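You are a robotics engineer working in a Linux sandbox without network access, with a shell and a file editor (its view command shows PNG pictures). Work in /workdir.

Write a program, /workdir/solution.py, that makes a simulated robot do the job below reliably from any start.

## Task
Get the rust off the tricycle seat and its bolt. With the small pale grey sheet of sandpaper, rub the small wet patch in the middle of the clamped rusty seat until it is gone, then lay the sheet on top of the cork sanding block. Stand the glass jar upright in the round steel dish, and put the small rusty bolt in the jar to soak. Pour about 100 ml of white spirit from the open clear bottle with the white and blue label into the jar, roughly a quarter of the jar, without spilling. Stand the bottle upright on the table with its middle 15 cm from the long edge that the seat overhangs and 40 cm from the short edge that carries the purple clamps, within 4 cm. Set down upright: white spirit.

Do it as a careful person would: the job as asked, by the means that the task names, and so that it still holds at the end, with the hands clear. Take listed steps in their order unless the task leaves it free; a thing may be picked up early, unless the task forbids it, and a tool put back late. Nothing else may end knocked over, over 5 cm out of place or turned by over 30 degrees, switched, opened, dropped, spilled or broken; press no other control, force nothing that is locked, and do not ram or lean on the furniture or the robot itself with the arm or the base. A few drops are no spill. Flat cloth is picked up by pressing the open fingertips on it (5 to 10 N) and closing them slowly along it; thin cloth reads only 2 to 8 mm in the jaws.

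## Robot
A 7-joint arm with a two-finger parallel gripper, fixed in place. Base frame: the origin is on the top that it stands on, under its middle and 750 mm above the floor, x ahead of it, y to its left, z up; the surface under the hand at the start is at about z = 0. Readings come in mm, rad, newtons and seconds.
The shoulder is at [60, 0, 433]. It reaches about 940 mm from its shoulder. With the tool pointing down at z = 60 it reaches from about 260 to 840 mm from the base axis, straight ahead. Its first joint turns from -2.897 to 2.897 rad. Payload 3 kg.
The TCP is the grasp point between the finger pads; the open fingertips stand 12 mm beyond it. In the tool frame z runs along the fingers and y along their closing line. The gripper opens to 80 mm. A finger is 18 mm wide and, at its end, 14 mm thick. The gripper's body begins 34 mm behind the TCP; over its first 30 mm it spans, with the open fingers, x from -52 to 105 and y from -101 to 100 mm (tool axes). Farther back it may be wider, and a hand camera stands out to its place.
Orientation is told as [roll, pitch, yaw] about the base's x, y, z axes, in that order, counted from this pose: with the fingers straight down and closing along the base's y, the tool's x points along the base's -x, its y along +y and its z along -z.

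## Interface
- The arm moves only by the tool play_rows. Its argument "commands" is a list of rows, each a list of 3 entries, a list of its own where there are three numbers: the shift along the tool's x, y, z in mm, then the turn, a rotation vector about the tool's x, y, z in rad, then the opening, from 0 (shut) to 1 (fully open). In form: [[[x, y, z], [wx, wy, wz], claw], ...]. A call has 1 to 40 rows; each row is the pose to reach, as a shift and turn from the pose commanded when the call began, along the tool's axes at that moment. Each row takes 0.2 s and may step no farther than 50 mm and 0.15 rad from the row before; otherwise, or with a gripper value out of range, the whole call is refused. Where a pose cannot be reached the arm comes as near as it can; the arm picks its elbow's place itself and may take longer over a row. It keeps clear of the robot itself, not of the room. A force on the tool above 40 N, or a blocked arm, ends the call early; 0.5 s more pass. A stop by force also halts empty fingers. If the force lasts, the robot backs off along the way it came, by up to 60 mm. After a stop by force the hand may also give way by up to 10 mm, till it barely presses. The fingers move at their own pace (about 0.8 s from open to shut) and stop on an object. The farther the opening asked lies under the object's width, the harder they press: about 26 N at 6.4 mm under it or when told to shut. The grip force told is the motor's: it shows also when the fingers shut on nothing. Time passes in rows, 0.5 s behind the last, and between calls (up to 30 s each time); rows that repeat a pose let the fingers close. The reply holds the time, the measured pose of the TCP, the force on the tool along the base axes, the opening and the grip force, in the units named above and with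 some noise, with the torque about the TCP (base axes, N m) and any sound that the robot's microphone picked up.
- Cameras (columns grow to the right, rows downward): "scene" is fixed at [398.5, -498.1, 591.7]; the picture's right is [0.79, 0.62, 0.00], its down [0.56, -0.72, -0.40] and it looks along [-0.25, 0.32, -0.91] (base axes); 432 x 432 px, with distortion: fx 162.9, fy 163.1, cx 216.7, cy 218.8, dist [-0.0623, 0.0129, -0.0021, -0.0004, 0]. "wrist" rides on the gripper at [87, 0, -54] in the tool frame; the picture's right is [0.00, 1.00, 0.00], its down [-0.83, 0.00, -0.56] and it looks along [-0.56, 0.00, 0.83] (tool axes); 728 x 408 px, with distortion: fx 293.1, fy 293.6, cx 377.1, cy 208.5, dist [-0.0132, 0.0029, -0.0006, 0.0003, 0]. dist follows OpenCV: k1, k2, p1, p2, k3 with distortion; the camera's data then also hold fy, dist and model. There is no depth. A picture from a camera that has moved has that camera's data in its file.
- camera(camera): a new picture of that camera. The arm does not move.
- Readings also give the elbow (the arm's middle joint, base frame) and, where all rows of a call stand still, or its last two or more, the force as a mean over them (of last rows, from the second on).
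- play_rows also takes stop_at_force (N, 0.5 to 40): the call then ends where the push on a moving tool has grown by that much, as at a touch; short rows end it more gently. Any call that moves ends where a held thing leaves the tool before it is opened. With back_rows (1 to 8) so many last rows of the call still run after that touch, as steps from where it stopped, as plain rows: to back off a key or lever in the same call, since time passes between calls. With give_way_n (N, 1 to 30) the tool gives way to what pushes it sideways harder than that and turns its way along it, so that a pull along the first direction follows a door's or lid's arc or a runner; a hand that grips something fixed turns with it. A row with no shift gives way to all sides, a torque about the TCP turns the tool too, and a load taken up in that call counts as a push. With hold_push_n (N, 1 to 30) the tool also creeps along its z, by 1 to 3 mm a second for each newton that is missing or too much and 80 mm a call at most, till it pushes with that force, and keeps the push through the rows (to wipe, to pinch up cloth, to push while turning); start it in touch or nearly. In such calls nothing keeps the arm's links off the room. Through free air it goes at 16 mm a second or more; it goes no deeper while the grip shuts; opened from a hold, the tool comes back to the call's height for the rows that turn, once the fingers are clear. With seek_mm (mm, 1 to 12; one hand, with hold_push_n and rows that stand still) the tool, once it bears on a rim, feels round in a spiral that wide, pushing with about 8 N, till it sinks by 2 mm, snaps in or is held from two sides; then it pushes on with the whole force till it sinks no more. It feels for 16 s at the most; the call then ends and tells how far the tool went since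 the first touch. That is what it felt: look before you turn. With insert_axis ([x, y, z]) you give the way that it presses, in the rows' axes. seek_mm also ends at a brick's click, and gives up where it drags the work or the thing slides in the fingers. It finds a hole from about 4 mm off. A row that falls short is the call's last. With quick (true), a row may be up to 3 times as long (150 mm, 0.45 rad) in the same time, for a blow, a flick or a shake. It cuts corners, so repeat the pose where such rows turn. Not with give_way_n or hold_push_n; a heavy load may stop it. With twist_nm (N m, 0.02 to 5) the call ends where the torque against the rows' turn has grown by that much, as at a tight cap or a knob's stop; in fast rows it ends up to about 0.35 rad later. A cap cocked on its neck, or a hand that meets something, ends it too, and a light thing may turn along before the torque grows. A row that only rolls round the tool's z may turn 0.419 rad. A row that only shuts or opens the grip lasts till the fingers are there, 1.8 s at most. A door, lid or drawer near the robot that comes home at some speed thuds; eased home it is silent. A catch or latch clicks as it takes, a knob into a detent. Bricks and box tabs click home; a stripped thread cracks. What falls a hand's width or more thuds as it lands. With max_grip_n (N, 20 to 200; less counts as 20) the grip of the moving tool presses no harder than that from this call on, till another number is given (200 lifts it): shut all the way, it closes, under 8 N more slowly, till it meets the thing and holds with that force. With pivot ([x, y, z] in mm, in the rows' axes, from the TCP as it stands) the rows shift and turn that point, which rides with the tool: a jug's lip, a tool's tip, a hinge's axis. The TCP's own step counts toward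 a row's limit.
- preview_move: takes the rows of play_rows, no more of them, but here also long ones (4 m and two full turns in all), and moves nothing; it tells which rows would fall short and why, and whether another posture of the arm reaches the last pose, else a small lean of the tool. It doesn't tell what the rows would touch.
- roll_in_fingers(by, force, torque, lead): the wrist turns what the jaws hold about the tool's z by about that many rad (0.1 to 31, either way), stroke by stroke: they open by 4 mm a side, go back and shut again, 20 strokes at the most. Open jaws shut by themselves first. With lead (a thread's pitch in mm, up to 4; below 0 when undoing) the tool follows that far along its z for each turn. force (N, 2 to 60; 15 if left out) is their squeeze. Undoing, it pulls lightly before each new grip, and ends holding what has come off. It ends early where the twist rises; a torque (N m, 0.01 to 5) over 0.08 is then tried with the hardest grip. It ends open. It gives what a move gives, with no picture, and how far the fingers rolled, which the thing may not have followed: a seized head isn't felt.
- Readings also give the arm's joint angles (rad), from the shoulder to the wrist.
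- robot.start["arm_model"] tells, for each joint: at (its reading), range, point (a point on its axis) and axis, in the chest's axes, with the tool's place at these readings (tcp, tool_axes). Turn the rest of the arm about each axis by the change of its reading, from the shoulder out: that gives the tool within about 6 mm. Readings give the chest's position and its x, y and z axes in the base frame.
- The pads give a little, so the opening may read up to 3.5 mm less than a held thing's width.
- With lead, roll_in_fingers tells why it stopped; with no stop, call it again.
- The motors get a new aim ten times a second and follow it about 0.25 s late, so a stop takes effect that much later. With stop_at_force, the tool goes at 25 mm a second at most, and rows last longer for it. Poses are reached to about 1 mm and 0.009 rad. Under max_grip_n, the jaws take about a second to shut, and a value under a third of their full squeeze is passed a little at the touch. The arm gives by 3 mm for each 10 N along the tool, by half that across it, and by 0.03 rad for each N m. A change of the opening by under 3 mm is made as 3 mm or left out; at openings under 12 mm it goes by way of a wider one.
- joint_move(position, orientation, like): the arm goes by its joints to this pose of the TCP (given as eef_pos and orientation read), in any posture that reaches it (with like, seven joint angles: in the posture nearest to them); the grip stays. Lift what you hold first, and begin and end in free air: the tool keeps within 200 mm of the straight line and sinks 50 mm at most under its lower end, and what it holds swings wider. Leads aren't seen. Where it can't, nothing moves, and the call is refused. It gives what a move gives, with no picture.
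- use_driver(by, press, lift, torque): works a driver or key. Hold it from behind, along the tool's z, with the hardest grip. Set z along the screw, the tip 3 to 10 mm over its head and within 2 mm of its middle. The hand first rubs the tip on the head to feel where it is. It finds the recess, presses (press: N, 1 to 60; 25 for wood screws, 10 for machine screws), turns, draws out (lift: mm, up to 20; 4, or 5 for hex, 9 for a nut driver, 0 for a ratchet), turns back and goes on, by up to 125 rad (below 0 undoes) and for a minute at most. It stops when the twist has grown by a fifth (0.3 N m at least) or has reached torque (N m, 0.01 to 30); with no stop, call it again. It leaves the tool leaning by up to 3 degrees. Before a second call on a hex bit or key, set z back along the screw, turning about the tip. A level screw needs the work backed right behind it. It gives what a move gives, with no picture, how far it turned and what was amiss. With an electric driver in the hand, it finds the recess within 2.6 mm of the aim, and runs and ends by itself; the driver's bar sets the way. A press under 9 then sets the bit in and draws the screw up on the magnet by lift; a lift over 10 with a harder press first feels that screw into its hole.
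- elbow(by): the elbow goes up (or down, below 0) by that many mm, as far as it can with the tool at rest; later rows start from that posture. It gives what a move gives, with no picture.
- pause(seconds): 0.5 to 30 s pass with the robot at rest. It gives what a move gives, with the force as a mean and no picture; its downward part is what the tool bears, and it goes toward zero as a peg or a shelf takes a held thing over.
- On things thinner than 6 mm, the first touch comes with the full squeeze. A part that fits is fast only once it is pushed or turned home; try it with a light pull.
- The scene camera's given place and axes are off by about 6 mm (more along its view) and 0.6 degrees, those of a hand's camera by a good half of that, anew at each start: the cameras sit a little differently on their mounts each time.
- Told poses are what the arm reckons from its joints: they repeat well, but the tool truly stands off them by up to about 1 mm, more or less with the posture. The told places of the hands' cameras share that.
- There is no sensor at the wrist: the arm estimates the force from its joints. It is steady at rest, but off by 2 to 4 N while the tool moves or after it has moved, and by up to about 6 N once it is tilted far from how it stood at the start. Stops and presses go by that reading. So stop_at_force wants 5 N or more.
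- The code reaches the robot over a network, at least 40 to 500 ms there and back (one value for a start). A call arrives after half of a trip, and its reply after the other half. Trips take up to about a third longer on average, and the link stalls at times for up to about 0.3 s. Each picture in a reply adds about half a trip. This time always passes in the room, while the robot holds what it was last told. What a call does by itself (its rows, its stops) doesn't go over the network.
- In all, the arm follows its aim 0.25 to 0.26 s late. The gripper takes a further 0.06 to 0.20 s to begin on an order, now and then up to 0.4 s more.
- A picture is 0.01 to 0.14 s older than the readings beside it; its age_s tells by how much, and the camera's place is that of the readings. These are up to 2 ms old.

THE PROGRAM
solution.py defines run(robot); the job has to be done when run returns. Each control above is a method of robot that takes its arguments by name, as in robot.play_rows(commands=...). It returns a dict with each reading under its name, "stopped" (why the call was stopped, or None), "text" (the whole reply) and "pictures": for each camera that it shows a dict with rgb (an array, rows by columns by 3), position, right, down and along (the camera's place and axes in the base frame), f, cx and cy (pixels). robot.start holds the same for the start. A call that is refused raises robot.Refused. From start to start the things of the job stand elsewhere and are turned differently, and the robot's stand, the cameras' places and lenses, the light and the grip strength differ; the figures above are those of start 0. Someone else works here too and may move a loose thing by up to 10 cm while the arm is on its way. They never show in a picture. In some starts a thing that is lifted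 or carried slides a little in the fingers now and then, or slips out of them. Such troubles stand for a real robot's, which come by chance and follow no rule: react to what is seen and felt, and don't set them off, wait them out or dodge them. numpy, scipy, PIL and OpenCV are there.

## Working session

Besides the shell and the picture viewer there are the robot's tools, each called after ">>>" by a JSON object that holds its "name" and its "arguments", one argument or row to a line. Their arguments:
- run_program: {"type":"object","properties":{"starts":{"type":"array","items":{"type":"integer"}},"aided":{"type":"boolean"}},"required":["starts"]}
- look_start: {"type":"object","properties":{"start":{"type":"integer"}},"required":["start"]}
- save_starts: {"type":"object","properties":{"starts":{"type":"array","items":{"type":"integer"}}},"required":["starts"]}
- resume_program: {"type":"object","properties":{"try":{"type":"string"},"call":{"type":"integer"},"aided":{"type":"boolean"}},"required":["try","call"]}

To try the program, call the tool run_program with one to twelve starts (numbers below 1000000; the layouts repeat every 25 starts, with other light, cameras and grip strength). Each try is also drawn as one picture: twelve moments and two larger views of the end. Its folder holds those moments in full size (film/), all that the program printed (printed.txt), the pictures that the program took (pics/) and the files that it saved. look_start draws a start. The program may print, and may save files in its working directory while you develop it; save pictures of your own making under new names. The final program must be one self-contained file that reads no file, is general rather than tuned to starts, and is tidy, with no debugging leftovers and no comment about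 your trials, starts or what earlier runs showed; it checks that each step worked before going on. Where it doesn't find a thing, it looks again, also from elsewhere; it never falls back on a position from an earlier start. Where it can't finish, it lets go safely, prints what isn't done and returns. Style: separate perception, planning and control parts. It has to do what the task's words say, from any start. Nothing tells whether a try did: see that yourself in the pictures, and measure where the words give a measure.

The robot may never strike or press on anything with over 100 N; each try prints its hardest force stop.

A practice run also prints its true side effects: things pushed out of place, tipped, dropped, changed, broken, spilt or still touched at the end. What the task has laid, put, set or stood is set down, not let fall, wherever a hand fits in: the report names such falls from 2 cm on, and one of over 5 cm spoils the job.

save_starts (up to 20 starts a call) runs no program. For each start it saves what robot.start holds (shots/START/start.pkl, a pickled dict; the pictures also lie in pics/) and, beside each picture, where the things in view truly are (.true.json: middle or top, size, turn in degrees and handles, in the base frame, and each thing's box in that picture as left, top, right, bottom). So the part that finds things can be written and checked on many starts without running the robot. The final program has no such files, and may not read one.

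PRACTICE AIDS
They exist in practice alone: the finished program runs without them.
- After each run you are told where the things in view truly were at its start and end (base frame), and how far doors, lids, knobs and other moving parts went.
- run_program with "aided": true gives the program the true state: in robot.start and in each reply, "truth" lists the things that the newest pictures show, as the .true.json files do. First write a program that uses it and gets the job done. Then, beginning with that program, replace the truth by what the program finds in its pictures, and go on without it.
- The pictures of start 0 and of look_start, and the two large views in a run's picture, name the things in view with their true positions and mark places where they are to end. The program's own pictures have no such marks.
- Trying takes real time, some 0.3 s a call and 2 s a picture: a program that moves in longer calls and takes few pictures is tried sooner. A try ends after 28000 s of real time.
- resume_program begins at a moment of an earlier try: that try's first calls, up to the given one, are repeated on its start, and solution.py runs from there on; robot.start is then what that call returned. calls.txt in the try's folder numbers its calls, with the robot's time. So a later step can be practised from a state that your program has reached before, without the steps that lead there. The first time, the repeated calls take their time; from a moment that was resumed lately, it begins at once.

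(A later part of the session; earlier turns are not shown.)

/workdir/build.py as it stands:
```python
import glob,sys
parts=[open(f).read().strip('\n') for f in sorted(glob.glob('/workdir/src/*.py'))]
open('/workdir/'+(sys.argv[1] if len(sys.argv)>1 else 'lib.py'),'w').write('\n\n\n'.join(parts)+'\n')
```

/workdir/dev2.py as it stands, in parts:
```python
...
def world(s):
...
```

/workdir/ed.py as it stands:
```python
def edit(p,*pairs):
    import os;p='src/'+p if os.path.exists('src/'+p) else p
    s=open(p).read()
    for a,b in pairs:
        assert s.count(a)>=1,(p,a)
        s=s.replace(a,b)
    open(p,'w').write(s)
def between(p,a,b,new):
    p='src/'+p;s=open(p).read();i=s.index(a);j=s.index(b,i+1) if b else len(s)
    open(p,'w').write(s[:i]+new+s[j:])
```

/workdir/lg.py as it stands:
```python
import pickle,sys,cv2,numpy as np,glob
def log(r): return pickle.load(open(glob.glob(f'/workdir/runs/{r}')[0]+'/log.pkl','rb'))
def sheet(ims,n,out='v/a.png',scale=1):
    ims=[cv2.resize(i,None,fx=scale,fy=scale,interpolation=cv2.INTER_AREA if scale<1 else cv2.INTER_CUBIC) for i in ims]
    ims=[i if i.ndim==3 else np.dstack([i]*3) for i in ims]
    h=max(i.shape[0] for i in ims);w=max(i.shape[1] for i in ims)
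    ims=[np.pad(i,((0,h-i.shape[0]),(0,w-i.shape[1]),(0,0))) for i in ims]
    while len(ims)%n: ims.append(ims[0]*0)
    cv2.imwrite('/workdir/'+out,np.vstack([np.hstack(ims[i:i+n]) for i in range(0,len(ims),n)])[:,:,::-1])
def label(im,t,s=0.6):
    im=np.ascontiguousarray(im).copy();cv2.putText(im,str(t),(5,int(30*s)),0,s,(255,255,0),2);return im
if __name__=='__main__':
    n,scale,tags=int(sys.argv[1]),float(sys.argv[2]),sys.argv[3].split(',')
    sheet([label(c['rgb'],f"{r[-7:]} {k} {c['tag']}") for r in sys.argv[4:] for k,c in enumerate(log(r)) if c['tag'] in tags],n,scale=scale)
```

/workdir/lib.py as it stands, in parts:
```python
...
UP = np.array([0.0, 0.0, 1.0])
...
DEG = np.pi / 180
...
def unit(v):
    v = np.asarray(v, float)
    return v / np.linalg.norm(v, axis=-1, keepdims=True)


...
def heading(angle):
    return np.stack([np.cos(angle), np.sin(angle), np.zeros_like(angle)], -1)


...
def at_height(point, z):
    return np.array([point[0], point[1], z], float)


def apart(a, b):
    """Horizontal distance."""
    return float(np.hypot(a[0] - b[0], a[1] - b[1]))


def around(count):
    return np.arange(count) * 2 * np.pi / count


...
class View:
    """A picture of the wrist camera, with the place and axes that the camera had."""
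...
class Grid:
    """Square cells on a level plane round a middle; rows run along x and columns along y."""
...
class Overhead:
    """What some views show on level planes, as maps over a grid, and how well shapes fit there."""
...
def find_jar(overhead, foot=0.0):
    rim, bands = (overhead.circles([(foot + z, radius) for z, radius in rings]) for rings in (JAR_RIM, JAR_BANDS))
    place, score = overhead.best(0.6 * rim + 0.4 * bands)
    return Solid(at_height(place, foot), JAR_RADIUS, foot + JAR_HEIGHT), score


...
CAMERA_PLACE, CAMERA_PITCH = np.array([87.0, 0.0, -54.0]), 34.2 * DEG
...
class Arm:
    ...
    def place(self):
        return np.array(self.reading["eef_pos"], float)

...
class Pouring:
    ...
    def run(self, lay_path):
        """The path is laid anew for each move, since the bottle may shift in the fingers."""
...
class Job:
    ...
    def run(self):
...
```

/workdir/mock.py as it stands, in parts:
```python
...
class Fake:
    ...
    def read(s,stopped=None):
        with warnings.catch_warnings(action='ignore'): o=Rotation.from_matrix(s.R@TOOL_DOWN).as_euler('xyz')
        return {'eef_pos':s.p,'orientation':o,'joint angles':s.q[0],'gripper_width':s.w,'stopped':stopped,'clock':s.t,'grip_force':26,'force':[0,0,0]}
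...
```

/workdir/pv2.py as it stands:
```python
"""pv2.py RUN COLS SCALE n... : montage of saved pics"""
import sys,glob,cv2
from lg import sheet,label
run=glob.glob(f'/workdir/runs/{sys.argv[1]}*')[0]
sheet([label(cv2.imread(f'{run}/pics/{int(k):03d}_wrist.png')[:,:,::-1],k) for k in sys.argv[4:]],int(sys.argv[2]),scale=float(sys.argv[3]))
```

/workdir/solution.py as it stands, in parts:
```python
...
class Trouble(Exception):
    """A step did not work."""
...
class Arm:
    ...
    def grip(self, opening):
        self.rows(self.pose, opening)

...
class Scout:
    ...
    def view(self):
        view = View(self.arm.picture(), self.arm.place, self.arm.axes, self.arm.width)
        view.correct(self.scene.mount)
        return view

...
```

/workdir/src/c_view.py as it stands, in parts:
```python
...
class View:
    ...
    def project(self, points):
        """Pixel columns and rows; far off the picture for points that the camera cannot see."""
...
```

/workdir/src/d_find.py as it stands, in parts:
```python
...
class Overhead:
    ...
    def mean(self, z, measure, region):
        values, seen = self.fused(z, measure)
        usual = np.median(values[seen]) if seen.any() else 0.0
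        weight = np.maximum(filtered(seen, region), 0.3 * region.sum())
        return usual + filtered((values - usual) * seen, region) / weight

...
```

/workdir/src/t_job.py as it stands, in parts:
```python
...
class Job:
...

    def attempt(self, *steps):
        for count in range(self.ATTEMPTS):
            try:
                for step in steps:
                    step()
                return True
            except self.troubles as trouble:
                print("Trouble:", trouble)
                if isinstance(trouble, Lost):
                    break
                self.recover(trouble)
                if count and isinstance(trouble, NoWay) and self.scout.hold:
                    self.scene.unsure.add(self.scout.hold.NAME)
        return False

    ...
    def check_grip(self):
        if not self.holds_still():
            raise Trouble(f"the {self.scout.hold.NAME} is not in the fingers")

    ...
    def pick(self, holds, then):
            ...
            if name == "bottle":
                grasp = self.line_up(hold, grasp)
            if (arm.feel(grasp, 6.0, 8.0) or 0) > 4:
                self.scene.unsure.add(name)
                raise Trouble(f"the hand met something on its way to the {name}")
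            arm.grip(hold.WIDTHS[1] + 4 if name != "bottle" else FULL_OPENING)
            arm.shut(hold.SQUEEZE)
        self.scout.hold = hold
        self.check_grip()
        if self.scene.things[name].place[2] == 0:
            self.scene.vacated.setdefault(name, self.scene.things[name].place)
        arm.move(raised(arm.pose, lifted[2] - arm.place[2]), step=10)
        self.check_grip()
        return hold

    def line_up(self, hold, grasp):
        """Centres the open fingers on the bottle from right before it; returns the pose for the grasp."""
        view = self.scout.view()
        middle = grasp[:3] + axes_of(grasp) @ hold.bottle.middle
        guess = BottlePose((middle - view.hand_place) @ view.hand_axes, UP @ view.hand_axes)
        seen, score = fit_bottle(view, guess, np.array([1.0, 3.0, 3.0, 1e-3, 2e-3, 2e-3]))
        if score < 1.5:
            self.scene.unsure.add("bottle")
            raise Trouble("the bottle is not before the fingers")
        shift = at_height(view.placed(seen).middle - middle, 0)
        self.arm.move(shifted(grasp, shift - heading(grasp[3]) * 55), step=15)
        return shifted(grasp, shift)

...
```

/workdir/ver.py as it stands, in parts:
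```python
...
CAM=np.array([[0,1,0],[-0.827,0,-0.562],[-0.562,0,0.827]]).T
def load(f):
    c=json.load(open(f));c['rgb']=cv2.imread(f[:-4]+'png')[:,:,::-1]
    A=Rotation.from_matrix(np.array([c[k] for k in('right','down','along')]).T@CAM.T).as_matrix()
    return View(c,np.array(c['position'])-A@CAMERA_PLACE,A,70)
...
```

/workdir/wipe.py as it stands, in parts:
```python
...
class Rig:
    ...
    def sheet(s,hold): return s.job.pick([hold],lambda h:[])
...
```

```bash
cd /workdir; python - <<'E'
from ver import *
v=load('runs/081_start534/pics/110_wrist.json');im=v.rgb.astype(np.uint8).copy()
for c,col in (((395,211),(0,255,0)),((359,147),(255,0,0))):
    for x,y in v.project(heading(around(40))*38+[*c,100]): cv2.circle(im,(int(x),int(y)),1,col,-1)
sheet([im],1)
E
cat src/d_find.py; sed -n '/^class View/,/^class Grid/p' src/c_view.py; grep -n "def look_for" -A32 src/g_scene.py
```

```text
def filtered(image, kernel):
    return cv2.filter2D(np.asarray(image, np.float32), -1, kernel.astype(np.float32), borderType=cv2.BORDER_CONSTANT)


class Overhead:
    """What some views show on level planes, as maps over a grid, and how well shapes fit there."""

    def __init__(self, views, grid, reliefs=()):
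        self.views, self.grid, self.reliefs = views, grid, reliefs
        self.allowed, self.favour = np.ones(grid.shape, bool), 0.0
        self.maps = {}

    def best(self, score):
        """The allowed place with the highest score, and that score."""
        return self.grid.best(np.where(self.allowed, score + self.favour, -1))

    @cached_property
    def detail(self):
        """The most pixels for each mm that a view has of the bench's top."""
        ground = self.grid.at(0)
        return np.max([view.sees(ground) * view.sharpness(ground) for view in self.views], 0)

    def level(self, z, tolerance=10.0):
        """Near 1 where stereo finds a surface at this height, near -1 where it finds another, else 0."""
        if (z, tolerance) not in self.maps:
            points = self.grid.at(z)
            gaps = np.abs(np.reshape([relief.heights(points) for relief in self.reliefs], (-1, *self.grid.shape)) - z)
            agree, differ = (gaps <= tolerance).sum(0), (gaps > tolerance).sum(0)
            self.maps[z, tolerance] = (agree - differ) / (agree + differ + 0.5)
        return self.maps[z, tolerance]

    def doubt(self, z, region):
        """How firmly stereo denies a surface at this height over the region."""
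        return np.maximum(-filtered(self.level(z), region / region.sum()), 0)

    def fused(self, z, measure):
        """The views' weighted mean of a measure on the plane z, and where that plane is seen."""
        if (z, measure) not in self.maps:
            points = self.grid.at(z)
            total, weight = 0.0, np.full(self.grid.shape, 1e-9)
            for view in self.views:
                steepness = (view.place[2] - z) / np.linalg.norm(points - view.place, axis=2)
                share = view.sees(points) * (steepness > 0.2) * steepness * view.sharpness(points) ** 2
                if share.any():
                    total, weight = total + share * measure(view, points, self.grid.cell), weight + share
            self.maps[z, measure] = total / weight, weight > 1e-6
        return self.maps[z, measure]

    def distances(self, radius, half=(0.0, 0.0), yaw=0.0, rim=25.0):
        """A stencil of distances from the outline of a circle or rectangle."""
        stencil = Grid(np.zeros(2), radius + np.hypot(*half) + rim, self.grid.cell)
        return Solid(np.zeros(2), radius, np.inf, half, yaw).distance(stencil.at(0))

    def outline(self, z, distances):
        """For each cell, from 0 to 1: how much of the outline shows as edges, if its middle lies there."""
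        edges, seen = self.fused(z, edge_directions)
        band = np.exp(-0.5 * (distances / max(self.grid.cell, 1.0)) ** 2)
        along_x, along_y = np.gradient(distances, self.grid.cell)
        normals = band * (along_x + 1j * along_y) ** 2 / band.sum()
        agreement = filtered(edges.real, normals.real) + filtered(edges.imag, normals.imag)
        return agreement / np.maximum(filtered(seen, band / band.sum()), 0.7)

    def mean(self, z, measure, region):
        values, seen = self.fused(z, measure)
        usual = np.median(values[seen]) if seen.any() else 0.0
        weight = np.maximum(filtered(seen, region), 0.3 * region.sum())
        return usual + filtered((values - usual) * seen, region) / weight

    def contrast(self, z, measure, distances, side=True):
        """How much a measure inside the outline exceeds that next to it."""
        return self.mean(z, measure, distances < -1) - self.mean(z, measure, (distances > 2) & (distances < 12) & side)

    def circles(self, heights_and_radii):
        return np.mean([self.outline(z, self.distances(r, rim=8)) for z, r in heights_and_radii], 0)

    def best_turned(self, score):
        """Place, yaw and score of the best fit of a shape that may be turned any way."""
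        def fits(yaws):
            return max(((*self.best(score(yaw)), yaw) for yaw in yaws), key=lambda fit: fit[1])
        place, best, yaw = fits(fits(around(48)[:24])[2] + np.arange(-4, 5) * DEG)
        return place, yaw, best


def edge_directions(view, points, cell):
    """Edges as complex numbers with twice their normal's angle; strong and faint ones count alike."""
    layers = blur(view.sample(np.dstack([view.shade, 1.5 * view.tint]), points), 0.7)
    along_x, along_y = np.gradient(layers, axis=(0, 1))
    slopes = (along_x + 1j * along_y) / np.minimum(view.sharpness(points) * cell, 1.5)[..., None]
    return (slopes ** 2).sum(2) / ((np.abs(slopes) ** 2).sum(2) + 0.03 ** 2)


def brightness(view, points, cell):
    return view.sample(view.shade, points)


def greyness(view, points, cell):
    """Blue against red: low on wood, rust and cork."""
    return view.sample(view.tint, points) @ [-1.0, 1.0]


def redness(view, points, cell):
    return view.sample(view.tint, points)[..., 0]


def purple(view, points, cell):
    red, blue = np.moveaxis(view.sample(view.tint, points), -1, 0)
    return (red > 0.15) & (blue > 0.06) & (red > blue - 0.1)


def speckle(view, points, cell):
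    """Fine detail that runs in no direction."""
    return np.minimum(np.sqrt(view.sample(cv2.cornerMinEigenVal(view.shade, 5), points)), 0.05)


def mottle(view, points, cell):
    """Changes of greyness that run in no direction, from 0 to 1."""
    along_x, along_y = np.gradient(blur(greyness(view, points, cell), 1.2 / cell), cell)
    xx, xy, yy = (blur(product, 4 / cell) for product in (along_x ** 2, along_x * along_y, along_y ** 2))
    return np.minimum(np.sqrt((xx + yy - np.hypot(xx - yy, 2 * xy)).clip(0)) / 0.014, 1)


def spot_darkness(view, points, cell):
    shade = view.sample(view.shade, points)
    size = int(16 / cell) | 1
    surround = cv2.morphologyEx(blur(shade, 1 / cell), cv2.MORPH_CLOSE,
                                cv2.getStructuringElement(cv2.MORPH_ELLIPSE, (size, size)))
    return np.minimum(surround - shade, 0.7)


def find_jar(overhead, foot=0.0):
    rim, bands = (overhead.circles([(foot + z, radius) for z, radius in rings]) for rings in (JAR_RIM, JAR_BANDS))
    place, score = overhead.best(0.6 * rim + 0.4 * bands)
    return Solid(at_height(place, foot), JAR_RADIUS, foot + JAR_HEIGHT), score


def find_dish(overhead):
    rim = overhead.circles([(DISH_HEIGHT, DISH_RADIUS)])
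    steel = overhead.contrast(DISH_HEIGHT, greyness, overhead.distances(DISH_RADIUS))
    place, score = overhead.best(rim + 0.3 * np.clip(steel, 0, 0.5))
    return Solid(place, DISH_RADIUS, DISH_HEIGHT, wall=5.0), score


def find_bottle(overhead):
    label = overhead.circles([(LABEL_TOP, BOTTLE_RADIUS + 0.5)])
    ring = overhead.distances(RING_RADIUS - 1.5)
    red = overhead.mean(RING_HEIGHT, redness, np.abs(ring) < 2) - overhead.mean(RING_HEIGHT, redness, ring < -5)
    neck = overhead.circles([(RING_HEIGHT, RING_RADIUS), (BOTTLE_HEIGHT, BOTTLE_NECK - 0.5)])
    place, score = overhead.best(0.5 * label + 0.4 * neck + 0.3 * np.minimum(red, 0.5))
    return Solid(place, BOTTLE_RADIUS, BOTTLE_HEIGHT), score


def find_block(overhead):
    half, top = np.array(BLOCK_SIZE[:2]) / 2, BLOCK_SIZE[2]

    def score(yaw):
        shape = overhead.distances(0, half, yaw)
        return (overhead.outline(top, shape) + 20 * overhead.contrast(top, speckle, shape)
                - overhead.doubt(top, shape < 0))
    place, yaw, best = overhead.best_turned(score)
    return Solid(place, 0.0, top, half, yaw), best


def find_sheet(overhead, foot=0.0):
    """The sheet lying flat; where it is expected, it may also be shortened by a ridge."""
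    def score(half, yaw):
        shape = overhead.distances(0, half, yaw)
        along_x, along_y = np.gradient(shape)
        sides = np.rint((np.arctan2(along_y, along_x) - yaw) / (np.pi / 2)) % 4
        grey = np.sort([overhead.contrast(foot, greyness, shape, sides == side) for side in range(4)], 0)[:2].mean(0)
        dark = np.maximum(-overhead.contrast(foot, brightness, shape) - 0.25, 0)
        plain = np.maximum(0.7 - overhead.mean(foot, mottle, shape < 0), 0)
        flaws = dark + plain + overhead.mean(foot, purple, shape < 0) + overhead.doubt(foot, shape < 0)
        return overhead.outline(foot, shape) + 2.5 * np.minimum(grey, 0.15) - flaws
    flat = np.array(SHEET_SIZE) / 2
    fits = [overhead.best_turned(partial(score, flat))]
    if np.any(overhead.favour):
        fits.append(overhead.best_turned(lambda yaw: score(flat - (5.5, 0), yaw) - (overhead.favour == 0)))
    place, yaw, best = max(fits, key=lambda fit: fit[2])
    return Solid(at_height(place, foot), 0.0, foot + 1, flat, yaw), best


def correlation(image, template, window):
    """How well the template, within a window, explains the image round each cell; faint likenesses count less."""
    window = window / window.sum()
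    template = template - (template * window).sum()
    spread = filtered(image ** 2, window) - filtered(image, window) ** 2
    return filtered(image, template * window) / np.sqrt((template ** 2 * window).sum() * (spread.clip(0) + 0.08 ** 2))


def backdrop(image):
    """The image without its small spots; the edges of large stains stay."""
    levels = np.rint((image - image.min()) * 80).clip(0, 255).astype(np.uint8)
    return cv2.medianBlur(levels, 41) / 80 + image.min()


def bolt_likeness(view, middles, axes):
    """For each axis, from head to tip, and each of some middles close together: how like a bolt it looks there."""
    cell, middle = 0.7, middles.mean((0, 1))
    across = np.linalg.svd((middle - view.place)[None])[2][1:]
    plane, stencil = Grid(np.zeros(2), 40, cell), Grid(np.zeros(2), 24, cell).xy
    dark, red = (measure(view, middle + plane.xy @ across, cell) for measure in (brightness, redness))
    image = np.minimum((backdrop(dark) - dark).clip(0) + np.abs(2 * red - backdrop(2 * red)), 0.9)
    cells = np.moveaxis(((middles - middle) @ across.T - plane.corner) / cell, -1, 0)
    scores = []
    for axis in axes @ across.T:
        spheres = [(-12.5, 5.4)] + [(offset, 3.0) for offset in np.linspace(-10, 13, 12)]
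        outside = np.min([np.linalg.norm(stencil - offset * axis, axis=2) - radius for offset, radius in spheres], 0)
        template = blur(outside < 0, max(0.8 / view.sharpness(middle) / cell, 0.7))
        scores.append(ndimage.map_coordinates(correlation(image, template, outside < 6), cells, order=1))
    return np.array(scores)


def fit_bolt(overhead, near, lying):
    grid = Grid(near, 13, 0.7)
    middles, axes = (grid.at(4.0), heading(around(24))) if lying else (grid.at(BOLT_HEIGHT / 2), UP[None])
    middle = middles.mean((0, 1))
    views = [view for view in overhead.views if view.sees(middle + cylinder(7, [0])).all()]
    views = sorted(views, key=lambda view: np.linalg.norm(view.place - middle))[:10]
    if not views:
        return None, -1.0
    scores = np.sort([bolt_likeness(view, middles, axes) for view in views], 0)[-4:].mean(0)
    axis = axes[scores.max((1, 2)).argmax()]
    place, score = grid.best(scores.max(0))
    if lying:
        return Solid(place, 6.0, 10.0, (BOLT_HEIGHT / 2 - 6, 0.0), float(bearing(axis))), score - 0.05
    return Solid(place, 6.0, BOLT_HEIGHT), score


def find_bolt(overhead):
    """Tries the bolt's silhouette, standing and lying, on the darkest small spots."""
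    disc, fits = overhead.distances(3.0, rim=3) <= 0, []
    doubt = overhead.doubt(0.0, overhead.distances(25.0) < 0)
    for lying, heights, count in ((False, (2.0, 11.0, 20.0), 20), (True, (4.0,), 8)):
        dark = np.mean([overhead.mean(z, spot_darkness, disc) for z in heights], 0) - doubt
        for _ in range(count):
            near, _ = overhead.best(dark)
            fits.append(fit_bolt(overhead, near, lying))
            dark[np.linalg.norm(overhead.grid.xy - near[:2], axis=2) < 15] = -1
    bolt, score = max(fits, key=lambda fit: fit[1])
    return bolt or Solid(near, 6.0, BOLT_HEIGHT), score
class View:
    """A picture of the wrist camera, with the place and axes that the camera had."""

    def __init__(self, picture, hand_place, hand_axes, opening):
        self.rgb = np.asarray(picture["rgb"], np.float32)
        self.focal = np.array([picture["f"], picture.get("fy", picture["f"])])
        self.centre = np.array([picture["cx"], picture["cy"]])
        self.distortion = picture.get("dist", [0.0] * 5)
        self.told_place = np.array(picture["position"], float)
        self.told_axes = Rotation.from_matrix(np.array([picture[k] for k in ("right", "down", "along")]).T).as_matrix()
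        self.hand_place, self.hand_axes = hand_place, hand_axes
        self.correct(np.zeros(6))
        self.free = np.ones(self.rgb.shape[:2], np.float32)
        for side in (-1, 1):
            self.hide(self.at_hand([(x * half, side * (opening / 2 + y), z) for x in (-1, 1)
                                    for half, z, thick in ((13, TIP + 3, 19), (18, -30, 40)) for y in (-4, thick)]))

    def mounted(self, mount):
        """Place and axes of a camera that sits off its told mount by a shift and a turn."""
        return (self.told_place + self.told_axes @ mount[:3],
                self.told_axes @ Rotation.from_rotvec(mount[3:]).as_matrix())

    def correct(self, mount):
        self.place, self.axes = self.mounted(mount)

    def project(self, points):
        """Pixel columns and rows; far off the picture for points that the camera cannot see."""
        local = (points - self.place) @ self.axes
        x, y = np.moveaxis(local[..., :2] / np.maximum(local[..., 2:], 1e-3), -1, 0).clip(-3, 3)
        k1, k2, p1, p2, _ = self.distortion
        square = x * x + y * y
        gain = 1 + k1 * square + k2 * square ** 2
        bent = np.stack([x * gain + 2 * p1 * x * y + p2 * (square + 2 * x * x),
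                         y * gain + 2 * p2 * x * y + p1 * (square + 2 * y * y)], -1)
        return np.where(local[..., 2:] > 1, bent * self.focal + self.centre, -1000.0)

    def at_hand(self, points):
        """Points in tool axes, turned into the base frame."""
        return self.hand_place + np.asarray(points) @ self.hand_axes.T

    def placed(self, bottle):
        """A bottle's pose, turned from tool axes into the base frame."""
        return BottlePose(self.at_hand(bottle.middle), bottle.axis @ self.hand_axes.T)

    def hide(self, corners):
        """Leaves out the part of the picture that a body covers."""
        pixels = self.project(corners)
        pixels = pixels[pixels[:, 0] > -999]
        if len(pixels):
            cv2.fillConvexPoly(self.free, cv2.convexHull(pixels.astype(np.int32)), 0.0)

    def past(self, solids):
        """The same view without the parts that some round things cover."""
        view = copy.copy(self)
        view.free = self.free.copy()
        for solid in solids:
            heights = (solid.place[2], min(solid.top, LABEL_TOP))
            view.hide(at_height(solid.place, 0) + cylinder(solid.radius + 3, heights))
        return view

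    def sample(self, image, points):
        """The image's values where the points appear."""
        pixels = self.project(points).astype(np.float32)
        rows = pixels.reshape(-1, pixels.shape[-2], 2)
        values = cv2.remap(image, rows[..., 0], rows[..., 1], cv2.INTER_LINEAR, borderMode=cv2.BORDER_REPLICATE)
        return values.reshape(points.shape[:-1] + image.shape[2:])

    def sees(self, points):
        """Whether the points are in the picture, and hidden neither by the fingers nor by the robot's plate."""
        pixels = self.project(points)
        inside = ((pixels > 1) & (pixels < np.array(self.rgb.shape[1::-1]) - 2)).all(-1)
        return inside & (self.sample(self.free, points) > 0.99) & ~behind_plate(self.place, points)

    def sharpness(self, points):
        """Pixels for each mm across the line of sight."""
        return self.focal[0] / np.maximum((points - self.place) @ self.axes[:, 2], 1)

    @cached_property
    def shade(self):
        """Logarithm of the brightness: contrasts in it do not depend on the light."""
        return np.log(self.rgb.mean(2) + 8)

    @cached_property
    def tint(self):
        """Red against green and blue against green, as logarithms."""
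        logs = np.log(cv2.GaussianBlur(self.rgb, (0, 0), 0.8) + 8)
        return logs[..., [0, 2]] - logs[..., 1:2]


def behind_plate(eye, points):
    low, high = (PLATE_CORNERS - eye)[:, None] / ((points - eye).reshape(-1, 3) + 1e-9)
    enter, leave = np.minimum(low, high).max(1), np.maximum(low, high).min(1)
    return ((enter < leave) & (enter > 0) & (enter < 1)).reshape(points.shape[:-1])


class Grid:
80:    def look_for(self, name, view, near, held=None):
81-        """Finds a thing in a near view, round a place, and keeps it; returns None if it is not there."""
82-        finder, enough = self.FINDERS[name]
83-        if "bottle" not in (name, held):
84-            view = view.past([self.things["bottle"]])
85-        overhead = Overhead([view], Grid(near, self.NEAR, 1.25))
86-        ground, fits, known = overhead.grid.at(0), [], self.things[name].place
87-        if name not in self.unsure:
88-            overhead.favour = self.FAVOUR * np.clip(2 - np.linalg.norm(overhead.grid.xy - known[:2], axis=2) / 9, 0, 1)
89-        for foot, support in self.supports(name):
90-            if support is None:
91-                overhead.allowed = self.room_for(name, ground)
92-                if name == "jar":
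93-                    overhead.allowed &= np.linalg.norm(ground - self.things["dish"].place, axis=2) > DISH_RADIUS
94-                fits.append(finder(overhead))
95-            else:
96-                overhead.allowed = replace(support, wall=np.inf).distance(ground) < 0
97-                fits += [finder(overhead, foot)] if overhead.allowed.any() else []
98-        thing, score = max(fits, key=lambda fit: fit[1])
99-        if score < enough:
100-            return None
101-        if self.clutter.covers(thing.place + cylinder(thing.radius, [0])).mean() > 0.5:
102-            self.clutter.give_up(thing)
103-        self.things[name] = thing
104-        self.unsure.discard(name)
105-        return thing
106-
107-    def expect(self, name, foot):
108-        """Notes a thing as resting on a point, till it is seen."""
109-        thing = self.things[name]
110-        self.things[name] = replace(thing, place=foot, top=thing.top + foot[2] - thing.place[2])
111-
112-    def lose(self, name, near):
```

View /workdir/v/a.png

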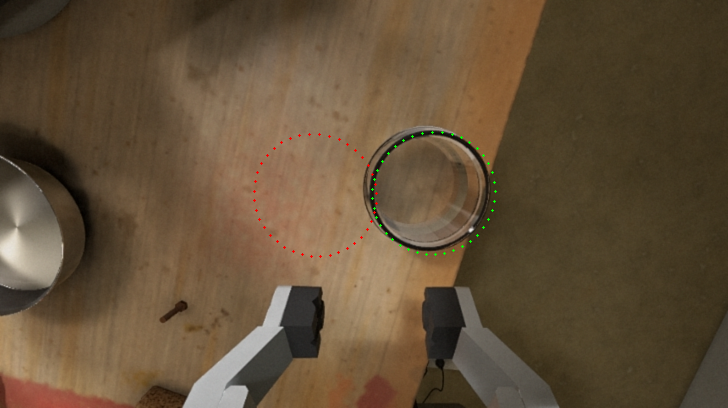

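```bash
cd /workdir && export OMP_NUM_THREADS=1 OPENBLAS_NUM_THREADS=1 && sed -n 1,30p src/g_scene.py; sed -n '/def lose/,/def /p;/def supports/,/def /p' src/g_scene.py; cat > jh.py <<'E'
"""jh.py: find_jar on pictures of the held jar"""
from ver import *
def load2(f,w):
    c=json.load(open(f));c['rgb']=cv2.imread(f[:-4]+'png')[:,:,::-1]
    A=Rotation.from_matrix(np.array([c[k] for k in('right','down','along')]).T@CAM.T).as_matrix()
    return View(c,np.array(c['position'])-A@CAMERA_PLACE,A,w)
def one(run):
    S=int(run.split('start')[-1]);W,yaw,th,_=world(S);out=[]
    for f in sorted(glob.glob(run+'/pics/*wrist.json'))[28:]:
        v=load2(f,5.)
        if not(abs(v.hand_place[2]-160)<3 and apart(v.hand_place,th['dish'].place)<170): continue
        foot=v.hand_place[2]-96;y=unit(at_height(v.hand_axes[:,1],0));x=np.cross(y,-UP)
        o=Overhead([v],Grid(v.hand_place,100,1.25));jar,sc=find_jar(o,foot);d=jar.place-v.hand_place
        o.allowed=np.linalg.norm(o.grid.xy-jar.place[:2],axis=2)>15;j2,s2=find_jar(o,foot);e=j2.place-v.hand_place
        out.append(f"{S} {f[-14:-11]} lean {np.arcsin(v.hand_axes[2,0])/DEG:3.0f} x {d@x:4.0f} y {d@y:4.0f} score {sc:.2f} | next {e@x:4.0f} {e@y:4.0f} {s2:.2f}");break
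    return out
if __name__=='__main__':
    with Pool(2) as p:
        for r in p.map(one,sorted(sum([glob.glob(f'runs/{a}*') for a in sys.argv[1:]],[]))): print(*r,sep='\n')
E
python jh.py 068 069 072 073 074 077 079 081
```

```text
class Scene:
    """What is known of the bench: it is built from survey views and kept up to date from near views."""

    FINDERS = {"bottle": (find_bottle, 0.42), "dish": (find_dish, 0.52), "jar": (find_jar, 0.39),
               "block": (find_block, 0.72), "sheet": (find_sheet, 0.62), "bolt": (find_bolt, 0.78)}
    FLAT, STACKS = {"block", "sheet", "bolt"}, [{"jar", "dish"}, {"sheet", "block"}]
    NEAR, BERTH, LEAST_DETAIL, FAVOUR = 170.0, 16.0, 0.5, 0.11

    def __init__(self):
        self.mount = np.zeros(6)
        self.views, self.pairs, self.reliefs = [], [], []
        self.things, self.unsure, self.vacated = {}, set(), {}
        self.middle = self.clamps = self.corner = self.seat = self.clutter = None

    def add(self, views):
        """Takes in survey views; each makes a stereo pair with the next."""
        self.views += views
        self.pairs += zip(views, views[1:])

    def sketch(self, start):
        """Sets the middle of the area that the clamps and the large things take."""
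        overhead = Overhead(self.views, Grid(start, 680, 4.0))
        clamps, score = find_clamps(overhead)
        places = [clamps if score > 0.4 else start, start]
        for name in ("dish", "bottle"):
            finder, enough = self.FINDERS[name]
            thing, score = finder(overhead)
            places += [thing.place] * (score > 0.8 * enough)
        self.middle = at_height((np.min(places, 0) + np.max(places, 0)) / 2, 0)

    def supports(self, name):
        """The heights on which a thing may rest, each with what it then rests on."""
        rests = {"jar": [(DISH_FLOOR, self.things["dish"])],
                 "sheet": [(BLOCK_SIZE[2], self.things["block"]), (SEAT_TOP, self.seat)]}
        return [(0.0, None)] + rests.get(name, [])

    def look_for(self, name, view, near, held=None):
    def lose(self, name, near):
        """Notes a thing as lying under a point; if it fell from there, it may have gone anywhere."""
        self.expect(name, at_height(near, 0))
        if near[2] > 40:
            self.unsure.add(name)

    def guesses(self, name, pairs):
402 118 lean  -0 x   -1 y  -33 score 0.40 | next   42   41 0.21
405 114 lean  25 x   -4 y   46 score 0.40 | next    7   34 0.34
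407 113 lean  25 x    4 y  -33 score 0.51 | next   73   39 0.27
409 118 lean  25 x    0 y   38 score 0.50 | next    9   25 0.28
415 135 lean  25 x    1 y  -46 score 0.42 | next   66   39 0.40
403 117 lean  24 x    3 y  -38 score 0.48 | next   12  -27 0.30
404 126 lean  25 x    2 y   37 score 0.48 | next   73  -23 0.40
406 113 lean  25 x   -4 y  -45 score 0.38 | next    6  -34 0.33
410 146 lean  25 x    3 y  -40 score 0.52 | next   13  -29 0.31
421 119 lean  25 x    0 y  -42 score 0.46 | next   10  -29 0.35
503 135 lean  25 x    6 y  -35 score 0.48 | next   68   38 0.36
508 129 lean  40 x   66 y   42 score 0.43 | next   -2  -55 0.40
510 134 lean  25 x   -3 y  -42 score 0.42 | next    7  -30 0.31
517 153 lean  25 x    0 y  -39 score 0.45 | next   66   35 0.28
523 128 lean -25 x  -12 y  -46 score 0.09 | next    2  -40 0.09
501 114 lean  40 x    4 y  -37 score 0.50 | next   74   36 0.36
511 129 lean  40 x    2 y  -34 score 0.45 | next   68   40 0.37
513 117 lean  25 x    5 y   34 score 0.52 | next   71  -45 0.27
514 124 lean  25 x    2 y   33 score 0.50 | next   70  -21 0.31
516 115 lean  -0 x   -5 y  -50 score 0.31 | next   54   36 0.25
518 117 lean  25 x   -0 y  -39 score 0.43 | next   72   42 0.36
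519 114 lean  25 x    2 y   39 score 0.55 | next   52  -35 0.39
520 115 lean  40 x    1 y  -36 score 0.49 | next   60   39 0.27
522 125 lean  25 x    2 y  -38 score 0.48 | next   67   34 0.41
524 121 lean  -0 x    5 y  -32 score 0.39 | next   47   39 0.18
525 138 lean  26 x    1 y   37 score 0.46 | next   13   28 0.38
527 117 lean  -0 x   -1 y  -36 score 0.42 | next   43   38 0.18
537 124 lean  25 x    2 y  -30 score 0.48 | next   70   24 0.22
542 133 lean  25 x   -0 y   39 score 0.43 | next   71  -28 0.38
546 150 lean  25 x   -1 y  -39 score 0.45 | next   63   40 0.31
528 123 lean  24 x    4 y  -40 score 0.43 | next   67   39 0.35
529 154 lean  25 x    7 y   36 score 0.54 | next   71  -24 0.42
530 130 lean  25 x    2 y   41 score 0.51 | next   68  -17 0.34
531 122 lean  25 x   -1 y  -41 score 0.43 | next    9  -30 0.33
532 114 lean  25 x   -5 y  -56 score 0.38 | next    1  -43 0.38
533 127 lean  40 x   -1 y  -44 score 0.45 | next   67   45 0.43
534 117 lean  25 x    6 y  -38 score 0.53 | next   77  -24 0.23
535 133 lean  25 x    1 y  -40 score 0.48 | next   10  -28 0.33
540 115 lean  25 x    2 y  -36 score 0.44 | next   59   40 0.32
548 124 lean  25 x    2 y   41 score 0.50 | next   69  -23 0.33
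```

```bash
cd /workdir && export OMP_NUM_THREADS=1 OPENBLAS_NUM_THREADS=1 && python - <<'E'
from ed import edit
edit('jh.py',('''        out.append(f"{S}''','''        ss=[find_jar(Overhead([v],Grid(v.hand_place+y*36.5*k,12,1.25)),foot)[1] for k in(-1,1)]
        out.append(f"{S} {ss[0]:.2f} {ss[1]:.2f}");break
        out.append(f"{S}'''))
E
sed -n '/^class Grid/,/^def /p' src/c_view.py | head -40; python jh.py 068 069 072 073 074 077 079 081 | paste - - - - -
```

```text
class Grid:
    """Square cells on a level plane round a middle; rows run along x and columns along y."""

    def __init__(self, middle, half, cell):
        count = int(np.ceil(half / cell))
        steps = np.arange(-count, count + 1) * cell
        self.cell, self.shape = cell, (len(steps), len(steps))
        self.corner = np.asarray(middle[:2], float) + steps[0]
        self.xy = np.asarray(middle[:2], float) + np.stack(np.meshgrid(steps, steps, indexing="ij"), -1)

    def at(self, z):
        return np.dstack([self.xy, np.full(self.shape, float(z))])

    def index(self, points):
        """Rows and columns of the cells that hold the points, or of the nearest at the border."""
        cells = np.rint((points[..., :2] - self.corner) / self.cell).astype(int).clip(0, self.shape[0] - 1)
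        return cells[..., 0], cells[..., 1]

    def best(self, score):
        cell = np.unravel_index(np.argmax(score), self.shape)
        return at_height(self.xy[cell], 0), float(score[cell])


def blur(image, sigma):
402 0.00 0.00	405 0.00 0.00	407 0.00 0.00	409 0.00 0.00	415 0.00 0.00
403 0.00 0.00	404 0.00 0.00	406 0.00 0.00	410 0.00 0.00	421 0.00 0.00
503 0.00 0.00	508 0.00 0.00	510 0.00 0.00	517 0.00 0.00	523 0.00 0.00
501 0.00 0.00	511 0.00 0.00	513 0.00 0.00	514 0.00 0.00	516 0.00 0.00
518 0.00 0.00	519 0.00 0.00	520 0.00 0.00	522 0.00 0.00	524 0.00 0.00
525 0.00 0.00	527 0.00 0.00	537 0.00 0.00	542 0.00 0.00	546 0.00 0.00
528 0.00 0.00	529 0.00 0.00	530 0.00 0.00	531 0.00 0.00	532 0.00 0.00
533 0.00 0.00	534 0.00 0.00	535 0.00 0.00	540 0.00 0.00	548 0.00 0.00
```

```bash
cd /workdir && export OMP_NUM_THREADS=1 OPENBLAS_NUM_THREADS=1 && python - <<'E'
from ed import edit
edit('jh.py',('''        ss=[find_jar(Overhead([v],Grid(v.hand_place+y*36.5*k,12,1.25)),foot)[1] for k in(-1,1)]
''','''        ss=[]
        for k in(-1,1): o.allowed=np.linalg.norm(o.grid.xy-(v.hand_place+y*36.5*k)[:2],axis=2)<14;ss.append(find_jar(o,foot)[1])
'''))
E
python jh.py 068 069 072 073 074 077 079 081 | paste - - - - -; python pv2.py 072_start523 2 0.9 128; cp v/a.png v/b.png;python pv2.py 079_start532 2 0.9 114; python - <<'E'
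import cv2,numpy as np
cv2.imwrite('v/a.png',np.hstack([cv2.imread('v/a.png')[:,:655],cv2.imread('v/b.png')[:,:655]]))
E
```

```text
402 0.40 0.03	405 0.03 0.40	407 0.51 -0.00	409 0.05 0.50	415 0.42 -0.01
403 0.48 0.07	404 0.02 0.48	406 0.38 0.05	410 0.52 0.05	421 0.46 0.10
503 0.48 0.07	508 0.37 0.07	510 0.42 0.07	517 0.45 0.13	523 0.09 0.06
501 0.50 0.06	511 0.45 0.05	513 0.03 0.52	514 0.05 0.50	516 0.31 0.01
518 0.43 0.04	519 0.02 0.55	520 0.49 0.06	522 0.48 0.04	524 0.39 0.09
525 0.00 0.46	527 0.42 0.02	537 0.48 0.12	542 0.10 0.43	546 0.45 0.10
528 0.43 0.07	529 0.00 0.54	530 0.04 0.51	531 0.43 0.09	532 0.38 -0.00
533 0.45 0.08	534 0.53 0.10	535 0.48 0.05	540 0.44 -0.01	548 0.04 0.50
```

View /workdir/v/a.png

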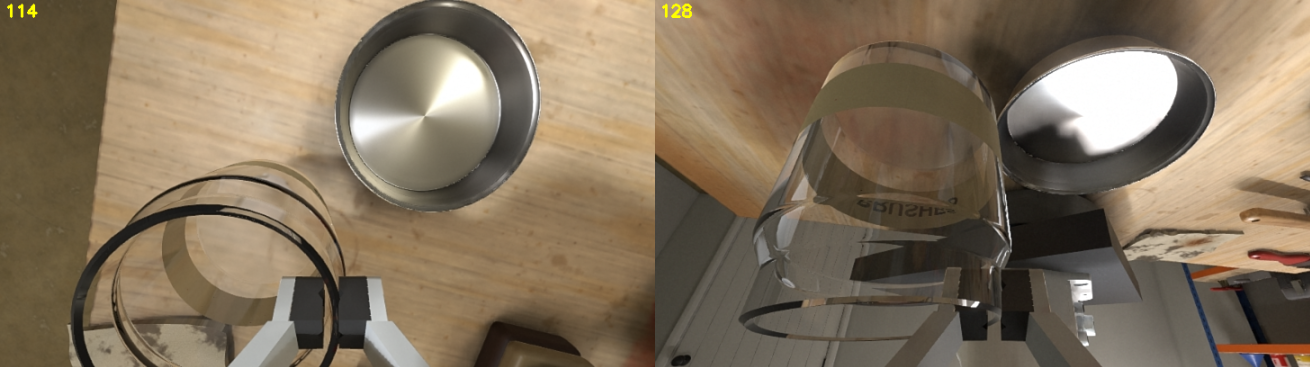

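```bash
cd /workdir && export OMP_NUM_THREADS=1 OPENBLAS_NUM_THREADS=1 && python - <<'E'
from ed import edit
edit('src/d_find.py',('''def find_dish(overhead):''','''def jar_fits(view, places):
    """How well the jar fits close to each of some neighbouring places."""
    overhead, scores = Overhead([view], Grid(np.mean(places, 0), 110, 1.25)), []
    for place in places:
        overhead.allowed = np.linalg.norm(overhead.grid.xy - place[:2], axis=2) < 14
        scores.append(find_jar(overhead, place[2])[1])
    return scores


def find_dish(overhead):'''))
edit('src/t_job.py',
('''                if count and isinstance(trouble, NoWay) and self.scout.hold:''','''                if count and self.scout.hold:'''),
('''    def attempt(self, *steps):
''','''    def attempt(self, *steps):
        """Tries the steps till they work; after a second trouble, what is held is doubted and so taken anew."""
'''),
('''        self.check_grip()
        if self.scene.things[name].place[2] == 0:''','''        self.check_grip()
        if name == "jar":
            self.check_side(hold)
        if self.scene.things[name].place[2] == 0:'''),
('''    def line_up(self, hold, grasp):''','''    def check_side(self, hold):
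        """Lets go of the jar if it has been moved so that its opposite wall is in the fingers."""
        planned = self.scene.things["jar"].place
        here, opposite = jar_fits(self.scout.view(), [planned, at_height(2 * self.arm.place - planned, planned[2])])
        if opposite > here + 0.15:
            self.arm.grip(hold.OPENING)
            raise Trouble("the jar stands on the wrong side of the fingers")

    def line_up(self, hold, grasp):'''))
E
python build.py && python build.py solution.py && diff old/sol_079.py solution.py; sed -n '/def bare_spots/,/def /p;/def free_spot/,/def /p' src/g_scene.py; sed -n 1,40p mock2.py
```

```text
484a485,493
> def jar_fits(view, places):
>     """How well the jar fits close to each of some neighbouring places."""
>     overhead, scores = Overhead([view], Grid(np.mean(places, 0), 110, 1.25)), []
>     for place in places:
>         overhead.allowed = np.linalg.norm(overhead.grid.xy - place[:2], axis=2) < 14
>         scores.append(find_jar(overhead, place[2])[1])
>     return scores
> 
> 
2154a2164
>         """Tries the steps till they work; after a second trouble, what is held is doubted and so taken anew."""
2165c2175
<                 if count and isinstance(trouble, NoWay) and self.scout.hold:
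---
>                 if count and self.scout.hold:
2239a2250,2251
>         if name == "jar":
>             self.check_side(hold)
2244a2257,2264
> 
>     def check_side(self, hold):
>         """Lets go of the jar if it has been moved so that its opposite wall is in the fingers."""
>         planned = self.scene.things["jar"].place
>         here, opposite = jar_fits(self.scout.view(), [planned, at_height(2 * self.arm.place - planned, planned[2])])
>         if opposite > here + 0.15:
>             self.arm.grip(hold.OPENING)
>             raise Trouble("the jar stands on the wrong side of the fingers")
    def free_spot(self, near, name, within=18.0):
        """The spot close to a place where a thing has the most room."""
        spots = at_height(near, 0) + np.vstack([heading(around(12)) * radius for radius in np.linspace(0, within, 4)])
        room = np.minimum(self.room_at(spots, name), self.things[name].radius + 20)
        return spots[np.argmax(room - 0.1 * np.linalg.norm(spots[:, :2] - near[:2], axis=1))]

    def slides(self, name):
    def bare_spots(self, name):
        """Spots that are known to be bare, since things have lain there or are to; the thing's own comes last."""
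        places = [self.vacated[other] for other in sorted(self.vacated, key=lambda other: other == name)]
        spots = [self.free_spot(place, name) for place in [self.bottle_goal, *places]]
        return [spot for spot in spots if self.room_at(spot, name) > self.things[name].radius] or spots[-1:]

    @property
    def jar_in_dish(self):
import mock,sys,lib
from mock import *
st=Job.steps.fget;Job.steps=property(lambda s:st(s)[:3])
pinch=Arm.pinch;LOG=[];take=Job.take_sheet;slide=Job.slide_sheet;sl=SheetHold.slide;app=Scout.approach
def t(s,drag,depth): LOG.append(f"drag{np.linalg.norm(drag):.0f} lean{s.angles[1]/DEG:.0f} open{s.opening:.0f}");pinch(s,drag,depth)
Arm.pinch=t
def tk(s):
    new=s.scout.hold is None;h=take(s)
    if new: LOG.append(f'skew{h.skew/DEG:.0f}')
    return h
Job.take_sheet=tk
def ap(s,name,ways):
    r=app(s,name,ways);s.last=r[1];return r
Scout.approach=ap
def sli(s):
    slide(s);_,_,a,b,_=s.scout.last;sh=s.scene.things['sheet'];s.scene.things['sheet']=replace(sh,place=sh.place+(b-a)[:3],yaw=sh.yaw+(b-a)[3]);LOG.append(f'slide{(b-a)[:2].round()} {(b-a)[3]/DEG:.0f}')
Job.slide_sheet=sli
U.covers=lambda s,p:np.zeros(len(p))
def two(a): LOG.clear();return one(a)+'  '+' '.join(LOG)
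if __name__=='__main__':
    with Pool(2) as p:
        for o in p.imap(two,sys.argv[1:]): print(o,flush=True)
```

```bash
cd /workdir && export OMP_NUM_THREADS=1 OPENBLAS_NUM_THREADS=1 && python build.py solution.py && cp solution.py old/sol_083.py && wc solution.py && diff old/sol_079.py solution.py; python -c "import ast;ast.parse(open('solution.py').read())"; ls runs | tail -12; df -h . | tail -1
```

```text
  2452  13189 117385 solution.py
484a485,493
> def jar_fits(view, places):
>     """How well the jar fits close to each of some neighbouring places."""
>     overhead, scores = Overhead([view], Grid(np.mean(places, 0), 110, 1.25)), []
>     for place in places:
>         overhead.allowed = np.linalg.norm(overhead.grid.xy - place[:2], axis=2) < 14
>         scores.append(find_jar(overhead, place[2])[1])
>     return scores
> 
> 
2154a2164
>         """Tries the steps till they work; after a second trouble, what is held is doubted and so taken anew."""
2165c2175
<                 if count and isinstance(trouble, NoWay) and self.scout.hold:
---
>                 if count and self.scout.hold:
2239a2250,2251
>         if name == "jar":
>             self.check_side(hold)
2244a2257,2264
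> 
>     def check_side(self, hold):
>         """Lets go of the jar if it has been moved so that its opposite wall is in the fingers."""
>         planned = self.scene.things["jar"].place
>         here, opposite = jar_fits(self.scout.view(), [planned, at_height(2 * self.arm.place - planned, planned[2])])
>         if opposite > here + 0.15:
>             self.arm.grip(hold.OPENING)
>             raise Trouble("the jar stands on the wrong side of the fingers")
079_start532
080_start143
080_start168
080_start193
080_start218
080_start243
081_start533
081_start534
081_start535
081_start540
081_start548
082_start534
/dev/vda        252G  8.6G   73G  11% /
```

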